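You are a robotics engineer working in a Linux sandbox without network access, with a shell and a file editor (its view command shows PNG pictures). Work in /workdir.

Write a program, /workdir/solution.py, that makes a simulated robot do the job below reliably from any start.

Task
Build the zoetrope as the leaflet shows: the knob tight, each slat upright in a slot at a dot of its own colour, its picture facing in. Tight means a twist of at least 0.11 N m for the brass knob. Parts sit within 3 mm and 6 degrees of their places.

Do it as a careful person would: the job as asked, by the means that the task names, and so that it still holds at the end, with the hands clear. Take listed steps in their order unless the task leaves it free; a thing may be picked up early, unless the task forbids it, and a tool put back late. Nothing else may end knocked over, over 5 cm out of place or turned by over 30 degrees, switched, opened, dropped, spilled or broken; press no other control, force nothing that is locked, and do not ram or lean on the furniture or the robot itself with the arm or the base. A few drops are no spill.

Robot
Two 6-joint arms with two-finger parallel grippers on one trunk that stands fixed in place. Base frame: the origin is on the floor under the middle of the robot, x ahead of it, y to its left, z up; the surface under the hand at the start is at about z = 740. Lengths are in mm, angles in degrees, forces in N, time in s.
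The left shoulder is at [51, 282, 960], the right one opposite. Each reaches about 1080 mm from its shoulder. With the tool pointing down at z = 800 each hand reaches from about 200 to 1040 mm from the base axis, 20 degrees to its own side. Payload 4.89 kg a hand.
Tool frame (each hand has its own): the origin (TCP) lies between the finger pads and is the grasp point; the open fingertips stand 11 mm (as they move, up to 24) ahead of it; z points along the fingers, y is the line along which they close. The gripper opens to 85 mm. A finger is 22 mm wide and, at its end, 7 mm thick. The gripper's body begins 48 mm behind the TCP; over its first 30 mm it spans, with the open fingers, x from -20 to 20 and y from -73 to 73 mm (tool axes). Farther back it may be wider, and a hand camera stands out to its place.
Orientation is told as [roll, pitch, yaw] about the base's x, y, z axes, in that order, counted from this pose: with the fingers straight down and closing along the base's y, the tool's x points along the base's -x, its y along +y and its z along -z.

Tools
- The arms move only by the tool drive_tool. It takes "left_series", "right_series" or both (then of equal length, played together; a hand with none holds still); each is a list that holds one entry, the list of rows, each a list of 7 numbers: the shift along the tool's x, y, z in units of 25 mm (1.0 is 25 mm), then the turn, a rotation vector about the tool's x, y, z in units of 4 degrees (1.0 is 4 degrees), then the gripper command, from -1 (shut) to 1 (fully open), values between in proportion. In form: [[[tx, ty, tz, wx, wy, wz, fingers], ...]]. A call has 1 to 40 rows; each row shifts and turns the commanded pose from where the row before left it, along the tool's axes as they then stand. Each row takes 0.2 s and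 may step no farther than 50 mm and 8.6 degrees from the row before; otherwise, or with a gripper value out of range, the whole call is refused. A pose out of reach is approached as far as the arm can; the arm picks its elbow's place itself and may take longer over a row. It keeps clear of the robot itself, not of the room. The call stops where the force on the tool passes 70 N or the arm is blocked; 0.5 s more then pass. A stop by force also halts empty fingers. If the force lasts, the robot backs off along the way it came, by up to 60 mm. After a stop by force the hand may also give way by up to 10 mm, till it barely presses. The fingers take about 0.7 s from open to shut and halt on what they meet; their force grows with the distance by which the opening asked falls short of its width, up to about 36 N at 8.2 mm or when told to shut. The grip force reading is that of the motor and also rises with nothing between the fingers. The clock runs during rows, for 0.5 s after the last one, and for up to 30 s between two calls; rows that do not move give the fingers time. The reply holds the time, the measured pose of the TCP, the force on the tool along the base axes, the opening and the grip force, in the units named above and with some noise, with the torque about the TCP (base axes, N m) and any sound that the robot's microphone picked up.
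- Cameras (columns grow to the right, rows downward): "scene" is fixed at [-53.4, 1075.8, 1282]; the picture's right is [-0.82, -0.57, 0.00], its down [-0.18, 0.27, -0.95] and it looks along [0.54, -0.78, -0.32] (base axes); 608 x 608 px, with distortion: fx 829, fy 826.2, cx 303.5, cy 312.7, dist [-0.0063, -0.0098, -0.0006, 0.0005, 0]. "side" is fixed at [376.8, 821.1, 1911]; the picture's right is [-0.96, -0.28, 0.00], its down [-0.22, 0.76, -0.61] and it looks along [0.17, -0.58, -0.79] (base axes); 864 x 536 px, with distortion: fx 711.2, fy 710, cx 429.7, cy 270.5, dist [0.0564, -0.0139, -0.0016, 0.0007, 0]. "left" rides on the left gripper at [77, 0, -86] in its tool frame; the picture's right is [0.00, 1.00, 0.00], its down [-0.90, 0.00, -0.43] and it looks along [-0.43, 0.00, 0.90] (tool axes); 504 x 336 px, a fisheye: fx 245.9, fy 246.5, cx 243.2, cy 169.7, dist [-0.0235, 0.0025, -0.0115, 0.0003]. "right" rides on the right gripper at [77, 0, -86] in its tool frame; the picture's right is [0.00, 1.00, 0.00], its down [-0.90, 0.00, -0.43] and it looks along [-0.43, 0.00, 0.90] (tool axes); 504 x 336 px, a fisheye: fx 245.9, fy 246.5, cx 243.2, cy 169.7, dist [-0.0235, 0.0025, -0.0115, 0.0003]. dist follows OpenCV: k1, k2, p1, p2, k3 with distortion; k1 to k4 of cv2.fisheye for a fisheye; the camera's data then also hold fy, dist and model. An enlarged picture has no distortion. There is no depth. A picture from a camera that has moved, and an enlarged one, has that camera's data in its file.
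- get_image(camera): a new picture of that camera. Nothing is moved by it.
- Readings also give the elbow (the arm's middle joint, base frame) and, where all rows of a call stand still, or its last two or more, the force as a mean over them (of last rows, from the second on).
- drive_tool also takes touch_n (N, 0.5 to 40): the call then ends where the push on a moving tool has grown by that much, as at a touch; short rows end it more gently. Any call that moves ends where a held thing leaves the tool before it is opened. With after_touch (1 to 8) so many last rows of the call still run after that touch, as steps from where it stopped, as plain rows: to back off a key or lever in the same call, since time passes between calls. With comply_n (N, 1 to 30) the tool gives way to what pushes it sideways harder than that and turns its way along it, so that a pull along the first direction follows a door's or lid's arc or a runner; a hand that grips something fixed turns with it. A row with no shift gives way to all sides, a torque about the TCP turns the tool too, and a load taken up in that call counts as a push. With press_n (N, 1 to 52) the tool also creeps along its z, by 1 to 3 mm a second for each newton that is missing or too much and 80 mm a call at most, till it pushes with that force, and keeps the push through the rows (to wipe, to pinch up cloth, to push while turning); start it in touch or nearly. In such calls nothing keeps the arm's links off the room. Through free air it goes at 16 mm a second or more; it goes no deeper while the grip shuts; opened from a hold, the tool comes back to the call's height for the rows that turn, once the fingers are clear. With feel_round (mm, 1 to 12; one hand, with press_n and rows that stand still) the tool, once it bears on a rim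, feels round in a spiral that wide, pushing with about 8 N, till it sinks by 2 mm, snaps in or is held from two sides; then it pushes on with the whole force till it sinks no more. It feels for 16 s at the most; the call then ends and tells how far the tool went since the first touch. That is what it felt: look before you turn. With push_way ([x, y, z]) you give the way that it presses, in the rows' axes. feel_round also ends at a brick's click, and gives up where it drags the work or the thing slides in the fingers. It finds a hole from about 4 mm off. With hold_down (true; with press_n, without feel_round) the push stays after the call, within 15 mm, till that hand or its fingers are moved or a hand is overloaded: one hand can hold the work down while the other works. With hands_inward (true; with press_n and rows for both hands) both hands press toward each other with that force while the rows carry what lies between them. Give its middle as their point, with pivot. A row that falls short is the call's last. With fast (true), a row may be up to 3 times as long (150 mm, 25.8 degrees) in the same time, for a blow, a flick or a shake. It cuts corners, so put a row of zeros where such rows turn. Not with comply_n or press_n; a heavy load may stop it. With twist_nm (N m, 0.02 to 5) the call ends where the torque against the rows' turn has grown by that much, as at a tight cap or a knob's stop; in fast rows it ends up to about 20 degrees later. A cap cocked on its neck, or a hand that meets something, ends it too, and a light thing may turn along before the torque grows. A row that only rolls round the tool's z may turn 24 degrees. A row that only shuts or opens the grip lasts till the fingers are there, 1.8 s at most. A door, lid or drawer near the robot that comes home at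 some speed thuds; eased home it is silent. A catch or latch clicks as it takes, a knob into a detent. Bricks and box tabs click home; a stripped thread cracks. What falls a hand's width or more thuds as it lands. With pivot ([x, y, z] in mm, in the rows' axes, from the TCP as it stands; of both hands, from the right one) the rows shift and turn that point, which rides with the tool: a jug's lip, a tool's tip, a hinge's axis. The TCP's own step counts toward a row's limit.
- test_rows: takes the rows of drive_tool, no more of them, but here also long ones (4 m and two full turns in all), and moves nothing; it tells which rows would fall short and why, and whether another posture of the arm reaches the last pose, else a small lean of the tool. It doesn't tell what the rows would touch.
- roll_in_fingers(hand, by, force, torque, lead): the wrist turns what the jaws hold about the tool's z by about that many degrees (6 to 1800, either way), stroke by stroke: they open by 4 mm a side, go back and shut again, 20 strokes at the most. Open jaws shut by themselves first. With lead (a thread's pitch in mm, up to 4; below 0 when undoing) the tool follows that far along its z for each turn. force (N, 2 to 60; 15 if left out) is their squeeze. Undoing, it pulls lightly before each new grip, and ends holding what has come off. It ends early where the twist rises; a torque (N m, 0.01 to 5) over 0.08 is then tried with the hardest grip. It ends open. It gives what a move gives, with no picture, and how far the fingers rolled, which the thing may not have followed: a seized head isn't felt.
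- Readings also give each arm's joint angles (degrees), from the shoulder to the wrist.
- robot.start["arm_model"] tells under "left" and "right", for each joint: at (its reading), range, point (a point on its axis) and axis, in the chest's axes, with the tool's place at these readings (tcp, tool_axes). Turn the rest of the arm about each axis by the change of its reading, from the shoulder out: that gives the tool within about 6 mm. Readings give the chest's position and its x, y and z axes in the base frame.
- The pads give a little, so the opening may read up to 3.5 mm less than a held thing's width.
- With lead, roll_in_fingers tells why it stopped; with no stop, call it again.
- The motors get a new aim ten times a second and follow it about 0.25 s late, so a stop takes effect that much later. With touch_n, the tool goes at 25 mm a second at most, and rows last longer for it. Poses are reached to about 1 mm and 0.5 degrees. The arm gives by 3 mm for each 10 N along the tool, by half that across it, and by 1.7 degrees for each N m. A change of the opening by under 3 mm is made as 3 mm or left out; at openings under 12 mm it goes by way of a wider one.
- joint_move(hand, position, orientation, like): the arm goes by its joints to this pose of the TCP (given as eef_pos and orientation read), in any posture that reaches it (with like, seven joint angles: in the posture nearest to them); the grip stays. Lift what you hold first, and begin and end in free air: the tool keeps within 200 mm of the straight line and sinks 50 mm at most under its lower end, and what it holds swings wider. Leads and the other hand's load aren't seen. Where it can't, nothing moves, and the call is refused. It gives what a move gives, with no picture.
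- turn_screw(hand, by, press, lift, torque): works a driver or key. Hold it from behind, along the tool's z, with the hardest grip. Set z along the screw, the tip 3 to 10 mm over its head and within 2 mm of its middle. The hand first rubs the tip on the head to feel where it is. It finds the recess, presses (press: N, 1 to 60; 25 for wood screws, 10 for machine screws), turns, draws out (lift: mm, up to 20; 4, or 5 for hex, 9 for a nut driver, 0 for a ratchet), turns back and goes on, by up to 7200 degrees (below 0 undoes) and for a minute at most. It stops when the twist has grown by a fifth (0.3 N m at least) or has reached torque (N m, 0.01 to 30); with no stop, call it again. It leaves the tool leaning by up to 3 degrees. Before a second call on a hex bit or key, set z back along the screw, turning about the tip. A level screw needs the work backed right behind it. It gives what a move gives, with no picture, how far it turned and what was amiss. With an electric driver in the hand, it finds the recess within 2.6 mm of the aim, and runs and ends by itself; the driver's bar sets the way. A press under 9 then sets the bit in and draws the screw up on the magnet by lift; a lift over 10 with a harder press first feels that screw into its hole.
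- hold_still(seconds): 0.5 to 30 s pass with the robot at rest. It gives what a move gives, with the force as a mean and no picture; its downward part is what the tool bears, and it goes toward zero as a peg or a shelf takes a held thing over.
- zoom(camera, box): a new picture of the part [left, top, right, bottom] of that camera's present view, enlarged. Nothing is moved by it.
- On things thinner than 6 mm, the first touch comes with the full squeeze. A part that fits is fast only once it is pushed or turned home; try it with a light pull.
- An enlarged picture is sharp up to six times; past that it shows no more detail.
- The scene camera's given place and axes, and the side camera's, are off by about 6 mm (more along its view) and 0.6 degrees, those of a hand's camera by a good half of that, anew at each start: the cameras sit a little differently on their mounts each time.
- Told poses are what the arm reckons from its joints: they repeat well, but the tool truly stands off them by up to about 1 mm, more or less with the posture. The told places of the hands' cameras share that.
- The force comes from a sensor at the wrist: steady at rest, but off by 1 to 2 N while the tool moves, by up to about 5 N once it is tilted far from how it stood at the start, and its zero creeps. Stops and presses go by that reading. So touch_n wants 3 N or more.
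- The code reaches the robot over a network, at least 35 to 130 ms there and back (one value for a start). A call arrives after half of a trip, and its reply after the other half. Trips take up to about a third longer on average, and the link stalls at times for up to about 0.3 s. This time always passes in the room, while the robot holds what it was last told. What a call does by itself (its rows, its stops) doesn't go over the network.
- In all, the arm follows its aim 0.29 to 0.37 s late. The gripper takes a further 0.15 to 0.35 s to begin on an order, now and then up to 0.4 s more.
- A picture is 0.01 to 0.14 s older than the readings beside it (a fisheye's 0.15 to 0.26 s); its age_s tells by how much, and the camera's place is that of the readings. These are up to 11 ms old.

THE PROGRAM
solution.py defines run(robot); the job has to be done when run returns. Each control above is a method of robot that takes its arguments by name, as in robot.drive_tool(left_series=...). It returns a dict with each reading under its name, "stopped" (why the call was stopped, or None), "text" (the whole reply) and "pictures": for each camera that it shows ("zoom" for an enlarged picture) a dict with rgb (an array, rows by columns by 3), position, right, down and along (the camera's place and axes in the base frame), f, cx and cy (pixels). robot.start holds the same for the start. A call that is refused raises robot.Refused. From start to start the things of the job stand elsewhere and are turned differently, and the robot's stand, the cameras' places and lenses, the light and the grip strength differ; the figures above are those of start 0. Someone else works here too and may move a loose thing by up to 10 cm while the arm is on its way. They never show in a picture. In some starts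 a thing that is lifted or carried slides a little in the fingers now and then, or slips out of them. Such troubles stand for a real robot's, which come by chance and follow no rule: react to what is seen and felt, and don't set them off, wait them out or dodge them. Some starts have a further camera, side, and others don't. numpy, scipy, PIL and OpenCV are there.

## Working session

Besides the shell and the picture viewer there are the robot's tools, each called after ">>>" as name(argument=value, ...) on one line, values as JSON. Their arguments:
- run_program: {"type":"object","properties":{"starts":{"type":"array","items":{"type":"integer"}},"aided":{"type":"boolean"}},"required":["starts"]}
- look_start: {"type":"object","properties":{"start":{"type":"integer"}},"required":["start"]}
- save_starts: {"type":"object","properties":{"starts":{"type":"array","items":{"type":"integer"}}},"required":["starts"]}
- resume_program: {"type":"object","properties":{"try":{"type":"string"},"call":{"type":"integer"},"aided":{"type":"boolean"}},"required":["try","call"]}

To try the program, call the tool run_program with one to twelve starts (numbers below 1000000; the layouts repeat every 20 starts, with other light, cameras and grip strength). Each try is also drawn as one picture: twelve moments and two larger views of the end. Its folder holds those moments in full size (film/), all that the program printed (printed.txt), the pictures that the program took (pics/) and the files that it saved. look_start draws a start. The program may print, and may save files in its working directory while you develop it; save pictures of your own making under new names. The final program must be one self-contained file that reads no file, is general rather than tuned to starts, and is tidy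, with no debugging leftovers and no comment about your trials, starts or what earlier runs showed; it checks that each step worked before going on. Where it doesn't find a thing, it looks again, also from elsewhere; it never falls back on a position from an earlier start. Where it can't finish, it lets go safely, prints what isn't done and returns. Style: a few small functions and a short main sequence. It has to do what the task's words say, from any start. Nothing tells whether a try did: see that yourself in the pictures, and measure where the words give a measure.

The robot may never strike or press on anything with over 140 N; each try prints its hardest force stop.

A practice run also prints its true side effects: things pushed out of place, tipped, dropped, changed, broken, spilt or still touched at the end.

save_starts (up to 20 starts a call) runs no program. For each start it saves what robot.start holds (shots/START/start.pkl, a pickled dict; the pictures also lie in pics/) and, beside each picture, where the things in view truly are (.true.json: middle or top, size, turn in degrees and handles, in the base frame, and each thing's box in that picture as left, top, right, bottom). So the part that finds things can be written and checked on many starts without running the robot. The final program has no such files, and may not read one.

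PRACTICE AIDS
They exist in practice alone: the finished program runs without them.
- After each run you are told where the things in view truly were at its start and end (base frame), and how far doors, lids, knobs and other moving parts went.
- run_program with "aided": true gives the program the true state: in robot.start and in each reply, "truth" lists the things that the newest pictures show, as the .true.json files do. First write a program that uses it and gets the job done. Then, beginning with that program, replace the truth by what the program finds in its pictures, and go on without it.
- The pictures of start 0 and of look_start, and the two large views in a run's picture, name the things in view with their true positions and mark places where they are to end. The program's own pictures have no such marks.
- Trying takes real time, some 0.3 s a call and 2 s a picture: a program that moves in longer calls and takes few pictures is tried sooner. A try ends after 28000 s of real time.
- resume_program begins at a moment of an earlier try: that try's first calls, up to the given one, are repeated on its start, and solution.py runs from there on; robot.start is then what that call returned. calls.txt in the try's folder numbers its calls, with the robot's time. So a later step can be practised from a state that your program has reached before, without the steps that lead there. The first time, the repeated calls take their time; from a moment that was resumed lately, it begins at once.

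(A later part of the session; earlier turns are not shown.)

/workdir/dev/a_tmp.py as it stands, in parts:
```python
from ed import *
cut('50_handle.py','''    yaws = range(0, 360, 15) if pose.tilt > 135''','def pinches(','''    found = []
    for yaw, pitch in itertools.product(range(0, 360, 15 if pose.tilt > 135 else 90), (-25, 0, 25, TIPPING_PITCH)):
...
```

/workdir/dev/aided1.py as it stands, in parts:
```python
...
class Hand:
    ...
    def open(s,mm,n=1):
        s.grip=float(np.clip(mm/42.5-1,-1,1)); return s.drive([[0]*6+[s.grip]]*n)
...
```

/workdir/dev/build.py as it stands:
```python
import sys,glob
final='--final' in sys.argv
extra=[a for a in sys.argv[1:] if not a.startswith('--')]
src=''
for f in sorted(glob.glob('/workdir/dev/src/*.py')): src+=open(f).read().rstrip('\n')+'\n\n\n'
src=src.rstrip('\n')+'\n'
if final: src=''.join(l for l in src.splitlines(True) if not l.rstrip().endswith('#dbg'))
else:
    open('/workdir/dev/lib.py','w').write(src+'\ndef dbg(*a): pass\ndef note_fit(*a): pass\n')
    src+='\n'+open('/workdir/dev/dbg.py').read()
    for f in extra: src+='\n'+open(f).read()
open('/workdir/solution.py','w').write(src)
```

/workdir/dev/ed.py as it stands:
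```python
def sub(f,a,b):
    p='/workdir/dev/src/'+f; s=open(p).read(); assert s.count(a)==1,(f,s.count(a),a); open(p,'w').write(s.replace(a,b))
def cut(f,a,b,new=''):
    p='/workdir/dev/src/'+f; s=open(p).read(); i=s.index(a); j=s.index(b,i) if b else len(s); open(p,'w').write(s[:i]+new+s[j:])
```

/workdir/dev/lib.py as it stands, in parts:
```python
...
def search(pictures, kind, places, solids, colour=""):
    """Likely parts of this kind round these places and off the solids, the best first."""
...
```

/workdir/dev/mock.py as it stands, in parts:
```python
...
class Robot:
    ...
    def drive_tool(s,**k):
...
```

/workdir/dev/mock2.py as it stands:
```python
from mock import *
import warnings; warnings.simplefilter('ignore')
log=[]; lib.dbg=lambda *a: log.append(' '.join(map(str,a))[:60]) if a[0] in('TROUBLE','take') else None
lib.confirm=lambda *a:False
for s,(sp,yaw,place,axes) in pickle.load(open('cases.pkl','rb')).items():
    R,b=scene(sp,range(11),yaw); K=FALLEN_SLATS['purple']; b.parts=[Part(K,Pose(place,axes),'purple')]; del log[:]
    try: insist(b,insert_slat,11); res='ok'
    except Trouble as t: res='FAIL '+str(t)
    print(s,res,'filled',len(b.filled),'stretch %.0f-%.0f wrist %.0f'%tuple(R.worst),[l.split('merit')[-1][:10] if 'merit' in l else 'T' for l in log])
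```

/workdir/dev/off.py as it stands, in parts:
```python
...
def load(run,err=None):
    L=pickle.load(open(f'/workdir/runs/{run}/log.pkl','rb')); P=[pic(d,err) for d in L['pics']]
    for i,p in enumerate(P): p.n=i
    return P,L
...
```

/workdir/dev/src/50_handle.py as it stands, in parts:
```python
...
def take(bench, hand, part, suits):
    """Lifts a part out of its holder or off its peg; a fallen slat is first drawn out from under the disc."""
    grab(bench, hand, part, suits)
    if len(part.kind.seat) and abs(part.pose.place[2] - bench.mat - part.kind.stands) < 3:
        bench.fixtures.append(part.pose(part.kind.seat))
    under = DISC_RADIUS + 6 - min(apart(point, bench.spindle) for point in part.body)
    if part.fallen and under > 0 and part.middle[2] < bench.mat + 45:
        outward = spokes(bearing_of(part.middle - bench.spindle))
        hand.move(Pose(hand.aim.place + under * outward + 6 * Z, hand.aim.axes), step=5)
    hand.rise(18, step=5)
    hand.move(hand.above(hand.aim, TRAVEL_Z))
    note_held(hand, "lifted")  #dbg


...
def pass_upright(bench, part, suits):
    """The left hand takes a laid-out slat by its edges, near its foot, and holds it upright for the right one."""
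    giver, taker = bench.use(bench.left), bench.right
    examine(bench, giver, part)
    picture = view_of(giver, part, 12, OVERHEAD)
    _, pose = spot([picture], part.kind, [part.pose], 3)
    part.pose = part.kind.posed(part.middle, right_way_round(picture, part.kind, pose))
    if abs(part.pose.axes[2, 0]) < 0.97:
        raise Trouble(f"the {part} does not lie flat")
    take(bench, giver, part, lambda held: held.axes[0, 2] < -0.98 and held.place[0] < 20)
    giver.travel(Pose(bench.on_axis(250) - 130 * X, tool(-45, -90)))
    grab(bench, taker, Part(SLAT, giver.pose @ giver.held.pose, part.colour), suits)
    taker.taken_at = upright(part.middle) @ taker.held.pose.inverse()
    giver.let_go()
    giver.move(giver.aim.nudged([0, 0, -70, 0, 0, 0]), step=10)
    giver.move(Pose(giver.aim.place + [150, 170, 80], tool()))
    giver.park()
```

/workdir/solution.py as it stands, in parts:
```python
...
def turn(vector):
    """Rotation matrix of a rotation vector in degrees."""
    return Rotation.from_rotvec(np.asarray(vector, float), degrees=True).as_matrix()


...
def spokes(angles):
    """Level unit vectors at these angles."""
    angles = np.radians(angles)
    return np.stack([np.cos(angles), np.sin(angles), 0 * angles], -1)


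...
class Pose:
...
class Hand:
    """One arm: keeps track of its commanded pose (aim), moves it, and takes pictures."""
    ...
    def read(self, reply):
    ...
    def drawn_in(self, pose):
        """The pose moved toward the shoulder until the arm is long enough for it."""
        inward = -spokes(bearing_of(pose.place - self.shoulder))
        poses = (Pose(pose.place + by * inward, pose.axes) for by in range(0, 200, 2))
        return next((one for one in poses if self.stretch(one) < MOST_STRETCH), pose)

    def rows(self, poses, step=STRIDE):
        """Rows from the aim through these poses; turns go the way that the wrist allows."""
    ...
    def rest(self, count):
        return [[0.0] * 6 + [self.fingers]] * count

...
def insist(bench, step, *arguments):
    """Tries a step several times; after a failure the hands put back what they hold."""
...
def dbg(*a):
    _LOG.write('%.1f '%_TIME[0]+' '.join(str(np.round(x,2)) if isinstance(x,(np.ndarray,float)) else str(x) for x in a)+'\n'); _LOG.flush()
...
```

```bash
cd /workdir; for r in runs/020* runs/022* runs/023*; do echo $r $(stat -c %y $r/solution.py | cut -c9-19) $(stat -c %y $r/debug.txt | cut -c9-19) $(stat -c %y $r/film.png | cut -c9-19) sim $(tail -1 $r/debug.txt | cut -d' ' -f1) calls $(wc -l < $r/calls.txt) pics $(ls $r/pics | wc -l); done; df -h /workdir | tail -1
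```

```text
runs/020_start41 02 00:57:49 02 01:05:34 01 00:00:00 sim 252.5 calls 108 pics 86
runs/020_start42 02 00:57:47 02 01:55:57 01 00:00:00 sim 2880.8 calls 1263 pics 782
runs/020_start43 02 00:57:31 02 01:29:57 01 00:00:00 sim 1401.0 calls 623 pics 348
runs/020_start45 02 00:57:31 02 01:44:59 01 00:00:00 sim 2324.8 calls 1010 pics 630
runs/020_start46 02 00:58:04 02 01:37:15 01 00:00:00 sim 1594.5 calls 747 pics 382
runs/020_start47 02 00:58:06 02 01:43:56 01 00:00:00 sim 2097.9 calls 903 pics 548
runs/020_start48 02 00:57:48 02 01:30:06 01 00:00:00 sim 1361.6 calls 628 pics 348
runs/020_start50 02 00:57:46 02 01:34:31 01 00:00:00 sim 1622.2 calls 708 pics 388
runs/020_start51 02 00:57:32 02 01:34:07 01 00:00:00 sim 1561.2 calls 687 pics 382
runs/020_start53 02 00:57:31 02 01:31:45 01 00:00:00 sim 1511.5 calls 669 pics 384
runs/020_start55 02 00:58:05 02 01:09:17 01 00:00:00 sim 445.9 calls 194 pics 168
runs/020_start59 02 00:58:06 02 01:31:38 01 00:00:00 sim 1427.0 calls 631 pics 348
runs/022_start24 02 04:16:05 02 05:52:22 01 00:00:00 sim 3948.5 calls 2087 pics 1160
runs/022_start25 02 04:16:03 02 07:10:47 01 00:00:00 sim 5907.8 calls 2815 pics 1272
runs/022_start32 02 04:15:40 02 05:16:50 01 00:00:00 sim 2232.7 calls 1034 pics 472
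runs/022_start49 02 04:15:37 02 05:26:22 01 00:00:00 sim 2814.7 calls 1437 pics 744
runs/022_start56 02 04:16:07 02 06:48:01 01 00:00:00 sim 4847.8 calls 2332 pics 978
runs/022_start60 02 04:16:06 02 05:22:40 01 00:00:00 sim 2629.5 calls 1361 pics 706
runs/022_start62 02 04:15:41 02 05:20:55 01 00:00:00 sim 2467.5 calls 1259 pics 610
runs/022_start67 02 04:15:41 02 04:59:08 01 00:00:00 sim 1469.9 calls 721 pics 336
runs/023_start61 02 11:02:28 02 12:20:50 01 00:00:00 sim 2594.7 calls 1272 pics 594
runs/023_start63 02 11:02:29 02 12:14:35 01 00:00:00 sim 2235.9 calls 1094 pics 510
runs/023_start64 02 11:02:08 02 12:54:42 01 00:00:00 sim 2544.8 calls 1306 pics 314
runs/023_start65 02 11:02:07 02 12:00:23 01 00:00:00 sim 1818.2 calls 846 pics 430
runs/023_start66 02 11:02:07 02 12:25:43 01 00:00:00 sim 2828.0 calls 1367 pics 688
runs/023_start68 02 11:02:28 02 12:24:20 01 00:00:00 sim 2694.2 calls 1338 pics 660
runs/023_start69 02 11:02:47 02 11:54:58 01 00:00:00 sim 1533.9 calls 745 pics 366
runs/023_start70 02 11:02:48 02 12:17:32 01 00:00:00 sim 2458.4 calls 1261 pics 608
runs/023_start72 02 11:02:48 02 12:15:30 01 00:00:00 sim 2435.8 calls 1206 pics 610
runs/023_start73 02 11:02:28 02 12:15:06 01 00:00:00 sim 2412.7 calls 1179 pics 622
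runs/023_start74 02 11:02:47 02 12:17:26 01 00:00:00 sim 2502.6 calls 1290 pics 666
runs/023_start77 02 11:02:08 02 12:11:15 01 00:00:00 sim 2227.6 calls 1056 pics 564
/dev/vda        252G  8.3G   73G  11% /
```

```bash
cd /workdir; python - <<'E'
from ed import * if False else None
E
cd dev; python - <<'E'
from ed import *
sub('50_handle.py','held.axes[0, 2] < -0.98','held.axes[0, 2] < -0.99')
import glob,re,numpy as np,collections
A=[]
for r in glob.glob('/workdir/runs/02[0-3]*'):
    for l in open(r+'/debug.txt'):
        if 'PLACED' in l:
            v=[float(x) for x in re.search(r'\[([-\d. ]+)\]',l).group(1).split()]; t=int(l.split()[-1])
            if np.linalg.norm(v)<15: A.append(v+[t])
A=np.array(A); print(len(A)); print('tilt',sorted(collections.Counter(A[:,3]).items()))
print('mean',A.mean(0),'std',A.std(0)); d=np.hypot(A[:,0],A[:,1]); print('level off',np.histogram(d,[0,1,1.5,2,2.5,3,3.5,4,9])[0])
print(A[(d>3)|(A[:,3]>5)])
E
cd ..; python - <<'E'
import pickle,sys
L=pickle.load(open('/workdir/runs/023_start63/log.pkl','rb'))
for t in L['pics'][-1]['truth']: print(t)
E
```

```text
{'name': 'brass collar', 'centre': [640.0, -109.0, 784.0], 'size': [20.0, 19.0, 18.0], 'yaw': -57.0, 'tilt': 0, 'foot_top_z': [775.0, 793.0]}
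{'name': 'ball bearing', 'centre': [640.0, -110.0, 797.0], 'size': [30.0, 30.0, 9.0], 'yaw': -103.0, 'tilt': 0, 'foot_top_z': [793.0, 802.0]}
{'name': 'ball bearing', 'centre': [640.0, -110.0, 828.0], 'size': [30.0, 30.0, 9.0], 'yaw': -106.0, 'tilt': 1, 'foot_top_z': [823.0, 833.0]}
{'name': 'thick nylon washer', 'centre': [640.0, -110.0, 837.0], 'size': [24.0, 23.0, 9.0], 'yaw': -104.0, 'tilt': 1, 'foot_top_z': [833.0, 842.0]}
{'name': 'black drum disc', 'centre': [640.0, -110.0, 812.0], 'size': [182.0, 182.0, 30.0], 'yaw': 47.0, 'tilt': 0, 'foot_top_z': [796.0, 827.0]}
{'name': 'red slat', 'centre': [585.0, -58.0, 841.0], 'size': [34.0, 3.0, 78.0], 'yaw': 47.0, 'tilt': 3, 'foot_top_z': [802.0, 880.0]}
{'name': 'orange slat', 'centre': [662.0, -184.0, 841.0], 'size': [34.0, 3.0, 78.0], 'yaw': -163.0, 'tilt': 2, 'foot_top_z': [802.0, 880.0]}
{'name': 'yellow slat', 'centre': [623.0, -184.0, 841.0], 'size': [34.0, 3.0, 78.0], 'yaw': 167.0, 'tilt': 3, 'foot_top_z': [802.0, 880.0]}
{'name': 'green slat', 'centre': [694.0, -52.0, 841.0], 'size': [34.0, 3.0, 78.0], 'yaw': -43.0, 'tilt': 1, 'foot_top_z': [802.0, 880.0]}
{'name': 'blue slat', 'centre': [567.0, -132.0, 841.0], 'size': [34.0, 3.0, 78.0], 'yaw': 107.0, 'tilt': 2, 'foot_top_z': [802.0, 880.0]}
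{'name': 'purple slat', 'centre': [716.0, -128.0, 841.0], 'size': [34.0, 3.0, 78.0], 'yaw': -103.0, 'tilt': 0, 'foot_top_z': [802.0, 880.0]}
{'name': 'red slat', 'centre': [697.0, -163.0, 841.0], 'size': [34.0, 3.0, 78.0], 'yaw': -133.0, 'tilt': 1, 'foot_top_z': [802.0, 880.0]}
{'name': 'orange slat', 'centre': [618.0, -35.0, 841.0], 'size': [34.0, 3.0, 78.0], 'yaw': 17.0, 'tilt': 0, 'foot_top_z': [802.0, 880.0]}
{'name': 'yellow slat', 'centre': [658.0, -34.0, 841.0], 'size': [34.0, 3.0, 78.0], 'yaw': -13.0, 'tilt': 0, 'foot_top_z': [802.0, 880.0]}
{'name': 'green slat', 'centre': [587.0, -166.0, 841.0], 'size': [34.0, 3.0, 78.0], 'yaw': 137.0, 'tilt': 0, 'foot_top_z': [802.0, 880.0]}
{'name': 'blue slat', 'centre': [715.0, -88.0, 841.0], 'size': [34.0, 3.0, 78.0], 'yaw': -73.0, 'tilt': 0, 'foot_top_z': [802.0, 880.0]}  File "<stdin>", line 1
    from ed import * if False else None
                     ^^
SyntaxError: invalid syntax
Traceback (most recent call last):
  File "<stdin>", line 8, in <module>
AttributeError: 'NoneType' object has no attribute 'group'
```

```bash
cd /workdir/dev; grep -c 'axes\[0, 2\] < -0.99' src/50_handle.py; python - <<'E'
import glob,re,numpy as np,collections,pickle
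np.set_printoptions(precision=2,suppress=True)
A=[]
for r in glob.glob('/workdir/runs/02[0-3]*'):
    for l in open(r+'/debug.txt'):
        if 'PLACED' in l and re.search(r'\[([-\d. ]+)\]',l):
            v=[float(x) for x in re.search(r'\[([-\d. ]+)\]',l).group(1).split()]; t=int(l.split()[-1])
            if np.linalg.norm(v)<15: A.append(v+[t])
A=np.array(A); print(len(A)); print('tilt',sorted(collections.Counter(A[:,3]).items()))
print('mean',A.mean(0),'std',A.std(0)); d=np.hypot(A[:,0],A[:,1]); print('level off',np.histogram(d,[0,1,1.5,2,2.5,3,3.5,4,9])[0])
print(A[(d>3)|(A[:,3]>5)])
B=[]
for r in sorted(glob.glob('/workdir/runs/02[0-3]*')):
    try: L=pickle.load(open(r+'/log.pkl','rb'))
    except: continue
    T=[p['truth'] for p in L['pics'] if 'look_at_disc' in p['tag']]; del L
    if not T: continue
    T=T[-1]; d=[t for t in T if 'disc' in t['name']][0]; row=[]
    for t in T:
        if 'slat' in t['name'] and abs(t['centre'][2]-841)<3:
            v=np.array(t['centre'][:2])-d['centre'][:2]; a=np.radians(t['yaw']); tang=np.array([np.cos(a),np.sin(a)]); B.append([np.linalg.norm(v)-78,v@tang,t['tilt']]); row.append(t['tilt'])
    print(r[-11:],row)
B=np.array(B); print(B.mean(0),B.std(0),np.histogram(np.hypot(B[:,0],B[:,1]),[0,1,1.5,2,2.5,3,3.5,4,9])[0]); print(B[(np.hypot(B[:,0],B[:,1])>2.8)|(B[:,2]>4)])
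E
```

```text
1
302
tilt [(np.float64(0.0), 63), (np.float64(1.0), 40), (np.float64(2.0), 55), (np.float64(3.0), 42), (np.float64(4.0), 75), (np.float64(5.0), 26), (np.float64(180.0), 1)]
mean [-1.26 -0.04 -0.91  2.93] std [ 1.32  0.89  0.77 10.34]
level off [65 58 52 62 31 21 11  2]
[[ -3.16   0.28  -2.25   5.  ]
 [  0.37   0.53  -1.25 180.  ]
 [ -3.96  -0.32  -2.52   5.  ]
 [ -3.2   -0.    -2.59   5.  ]
 [ -3.28  -0.15  -1.94   5.  ]
 [ -3.6   -0.7   -1.69   4.  ]
 [ -3.59  -1.07  -1.81   4.  ]
 [ -3.43  -0.96  -0.73   4.  ]
 [ -3.15  -0.22  -1.6    4.  ]
 [ -3.16  -1.    -2.6    5.  ]
 [ -3.76   0.44  -2.6    5.  ]
 [ -3.04  -0.31  -2.6    5.  ]
 [ -3.46   0.1   -2.15   5.  ]
 [ -4.16  -0.52  -2.48   5.  ]
 [ -3.9    0.32  -2.48   5.  ]
 [ -3.73   0.71  -1.48   4.  ]
 [ -2.44   1.81  -2.16   5.  ]
 [ -2.73  -1.72  -0.55   3.  ]
 [ -3.16  -0.82  -0.55   4.  ]
 [ -2.27  -3.04  -0.92   4.  ]
 [ -2.64   2.28  -0.92   4.  ]
 [ -4.21  -1.39  -0.75   4.  ]
 [ -3.38  -0.67  -0.75   4.  ]
 [ -3.46   0.21  -1.66   5.  ]
 [ -2.96  -0.9   -0.66   4.  ]
 [ -3.14   1.06  -1.79   5.  ]
 [ -3.98  -0.2   -1.79   5.  ]
 [ -3.16  -0.94  -0.79   4.  ]
 [ -3.28   0.92  -0.79   4.  ]
 [ -3.02   0.1   -1.68   4.  ]
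 [ -3.37  -0.39  -2.26   5.  ]
 [ -3.81  -1.07  -2.26   5.  ]
 [ -3.46  -0.52  -2.26   5.  ]
 [ -3.92   0.11  -1.38   4.  ]
 [ -3.25   0.97  -1.43   4.  ]]
020_start42 [4, 0, 3, 0, 1, 0, 3, 1, 1, 3, 180]
020_start43 [3, 1, 0, 3, 3, 3, 3, 0, 0, 1, 3]
020_start45 [0, 0, 0, 0, 0, 0, 0, 0, 0, 0]
020_start46 [1, 0, 1, 2, 1, 4, 0, 0, 0, 1, 0]
020_start47 [3, 2, 3, 0, 3, 3, 3, 0, 0, 0, 1]
020_start48 [3, 0, 1, 1, 3, 2, 1, 0, 1, 1, 3]
020_start50 [1, 3, 4, 4, 3, 4, 1, 3, 4, 1, 3]
020_start51 [3, 0, 0, 1, 3, 1, 3, 0, 3, 0, 1]
020_start53 [0, 0, 3, 0, 0, 3, 0, 0, 0, 3, 3]
020_start59 [3, 0, 0, 0, 0, 1, 3, 0, 0, 2, 1]
021_start24 [0, 0, 0, 0, 1, 2, 0, 2, 0]
021_start25 [4, 1, 3, 1, 1, 4, 4, 1, 1]
022_start24 [3, 3, 3, 0, 0, 0, 0, 0, 0, 0]
022_start25 [0, 3, 3, 0, 0, 0, 1, 0, 0]
022_start32 [4, 3, 4, 4, 4, 2, 3, 2, 1, 2, 4]
022_start49 [3, 0, 3, 0, 3, 0, 0, 1, 3, 0]
022_start56 [4, 4, 4, 3, 1, 4, 4, 4, 4]
022_start60 [0, 0, 0, 0, 0, 3, 3, 1, 0, 3, 3]
022_start62 [1, 1, 1, 1, 1, 2, 1, 1, 1, 1]
022_start67 [3, 0, 0, 0, 3, 1, 3, 2, 0, 1, 3]
023_start61 [1, 1, 4, 1, 4, 1, 1, 4, 1, 1]
023_start63 [3, 2, 3, 1, 2, 0, 1, 0, 0, 0, 0]
023_start65 [1, 1, 2, 1, 4]
023_start66 [0, 1, 3, 2, 3, 2, 3, 0, 3, 1, 3]
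023_start68 [3, 1, 4, 4, 1, 3, 4, 2, 1]
023_start69 [3, 4, 4, 1, 4]
023_start70 [0, 3, 0, 3, 0, 0, 0, 0, 1]
023_start72 [1, 4, 4, 3, 1, 1, 1, 4, 4, 14]
023_start73 [1, 1, 1, 4, 1]
023_start74 [0, 0, 3, 1, 3, 0, 1, 0, 3, 3]
023_start77 [3, 0, 0, 3, 0, 0, 0, 0, 0]
[0.05 0.11 2.18] [ 1.53  1.61 10.38] [119  72  31  58  20   1   0   0]
[[ -0.17  -0.11 180.  ]
 [  2.78   0.46   3.  ]
 [ -2.82   0.51   4.  ]
 [  2.78   0.46   4.  ]
 [  3.01   0.31   4.  ]
 [-12.14  25.81  14.  ]]
```

```bash
cd /workdir; cat > dev/t_inject2.py <<'E'
# dev only: lets go of parts on purpose during the carry, to exercise the recovery
_drive=Hand.drive; _INJ={}
def _inject(self,rows,**o):
    I=_INJ
    if not I:
        rng=I['rng']=np.random.default_rng(int(abs(self.robot.start['pictures']['left']['position'][0]*1000+self.robot.start['pictures']['left']['f']*977))+2)
        I.update(knob=1,collar=int(rng.random()<0.6),bearing=int(rng.random()<0.6),washer=int(rng.random()<0.6),slots={int(rng.integers(2,5)),int(rng.integers(5,9))}); I['end']=max(I['slots'])+1
    if self.held is not None and not o and _sys._getframe(2).f_code.co_name=='travel':
        f=_sys._getframe(3); rng=I['rng']; name=self.held.kind.name; share=None; lean=0
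        if f.f_code.co_name=='bring_to_spindle' and I.get(name):
            I[name]-=1; share=0 if rng.random()<0.6 else rng.uniform(0.2,0.7); lean=rng.uniform(25,65) if name in('knob','collar') else 0
        if f.f_code.co_name=='insert_slat' and f.f_locals['index'] in I['slots']:
            I['slots'].remove(f.f_locals['index']); share=rng.uniform(0.6,1.05)
        if share is not None:
            k=int((len(rows)-2)*share)
            if k: _drive(self,rows[:k]); self.aim=self.pose
            if lean:
                goal=self.drawn_in(Pose(self.aim.place,turn(lean*spokes(rng.uniform(0,360)))@self.aim.axes)); _drive(self,self.rows([goal])+self.rest(2))
            w=self.gap; dbg('INJECT drop',self.held,self.pose.place,'lean %.0f'%lean,'filled',len(f.f_locals['bench'].filled))
            self.robot.drive_tool(**{self.side+'_series':[[[0.0]*6+[min((w+8)/42.5-1,1)]]]}); self.robot.hold_still(seconds=2)
            want=(self.held.colour+' '+name).strip()
            dbg('LANDED',[(t['centre'],t['tilt']) for t in self.robot.get_image(camera='scene').get('truth',[]) if want in t['name']])
            return _drive(self,self.rest(5))
    return _drive(self,rows,**o)
Hand.drive=_inject
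def fill_slots(bench):
    for index in list(range(_INJ['end']))*2:
        try: insist(bench,insert_slat,index)
        except Trouble as trouble: return ['gave up at slot %d'%index]
    return ['stopped on purpose with %d of %d filled'%(len(bench.filled),_INJ['end'])]
E
python dev/build.py dev/t_inject2.py && python -c "
import ast;ast.parse(open('solution.py').read())"; sed -n '/^def tip_up/,/^def lay_out/p;/^def grab/,/^def take/p' solution.py
```

```text
def grab(bench, hand, part, suits):
    """Goes down on to the part by feel, shuts the fingers and checks that it is between them."""
    grasp, held, width = best_grasp(bench, hand, part, suits, bench.filled)
    kind, opening = part.kind, min(width + FINGER_ROOM, 85)
    dbg("grasp", grasp.place, "yaw", yaw_of(grasp.axes), "lean", 180 - grasp.tilt, "width", float(width))  #dbg
    hand.travel(hand_over(grasp))
    hand.grip(opening)
    hand.descend(grasp)
    if hand.pose.place[2] < grasp.place[2] + (10 if part.fallen else 5):
        hand.grip(0)
        hand.least_gap = max(min(kind.width, width) - 4, 1.2)
        if hand.least_gap < hand.gap < width + 2:
            held = hand.pose.inverse() @ grasp @ held
            hand.held = Part(kind, kind.posed(kind.middle(held) * [1, 0, 1], held.axes), part.colour)
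            hand.taken_at = hand.pose
            bench.forget(part)
            note_held(hand, "gripped")  #dbg
            return
        hand.grip(opening)
    hand.back_off(30)
    bench.missed.append(grasp)
    raise Hindered(f"the fingers missed the {part}")


def take(bench, hand, part, suits):
def tip_up(bench, hand, part):
    """Brings a round part that is not upright to the clear place; once it is there, tips it by a quarter turn."""
    def turned(held):
        """The tool's axes when it sets the part down."""
        by_its_ends = abs(held.axes[1, 2]) > 0.7
        return tool(CLEAR_YAW - 90 * by_its_ends, pitch_of(part.pose.axes @ held.axes.T) - 90 * there)

    def suits(held):
        axes = turned(held)
        return -45 < pitch_of(axes) < 30 and (not there or (axes @ held.axes - part.pose.axes)[2, 2] > 0.7)

    place = bench.on_axis(4) + CLEAR_PLACE
    there = apart(part.middle, place) < 30
    take(bench, hand, part, suits)
    axes = turned(hand.held.pose)
    set_down(hand, Pose(place - axes @ hand.held.middle, axes), 0)
    bench.note(Part(part.kind, upright(at_height(place, bench.mat))))


def lay_out(bench, part):
```

```bash
cd /workdir/dev; python - <<'E'
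from ed import *
sub('50_handle.py','if part.fallen and under > 0 and','if under > 0 and')
sub('50_handle.py','off its peg; a fallen slat is first drawn out from under the disc.','off its peg; one that lies under the disc is first drawn out.')
E
cd ..; python dev/build.py dev/t_inject2.py; cd dev; python mock2.py | cut -c1-60
```

```text
61 ok filled 12 stretch 305-725 wrist 139 [' -0.6 of 8', ' 1
65 ok filled 12 stretch 394-811 wrist 137 [' -4.5 of 1', ' 1
69 ok filled 10 stretch 267-635 wrist 125 [' -6.3 of 2', ' 6
70 ok filled 9 stretch 381-810 wrist 123 [' -1.4 of 9', ' 6.
68 ok filled 8 stretch 264-701 wrist 125 [' -5.2 of 4', ' 7.
```

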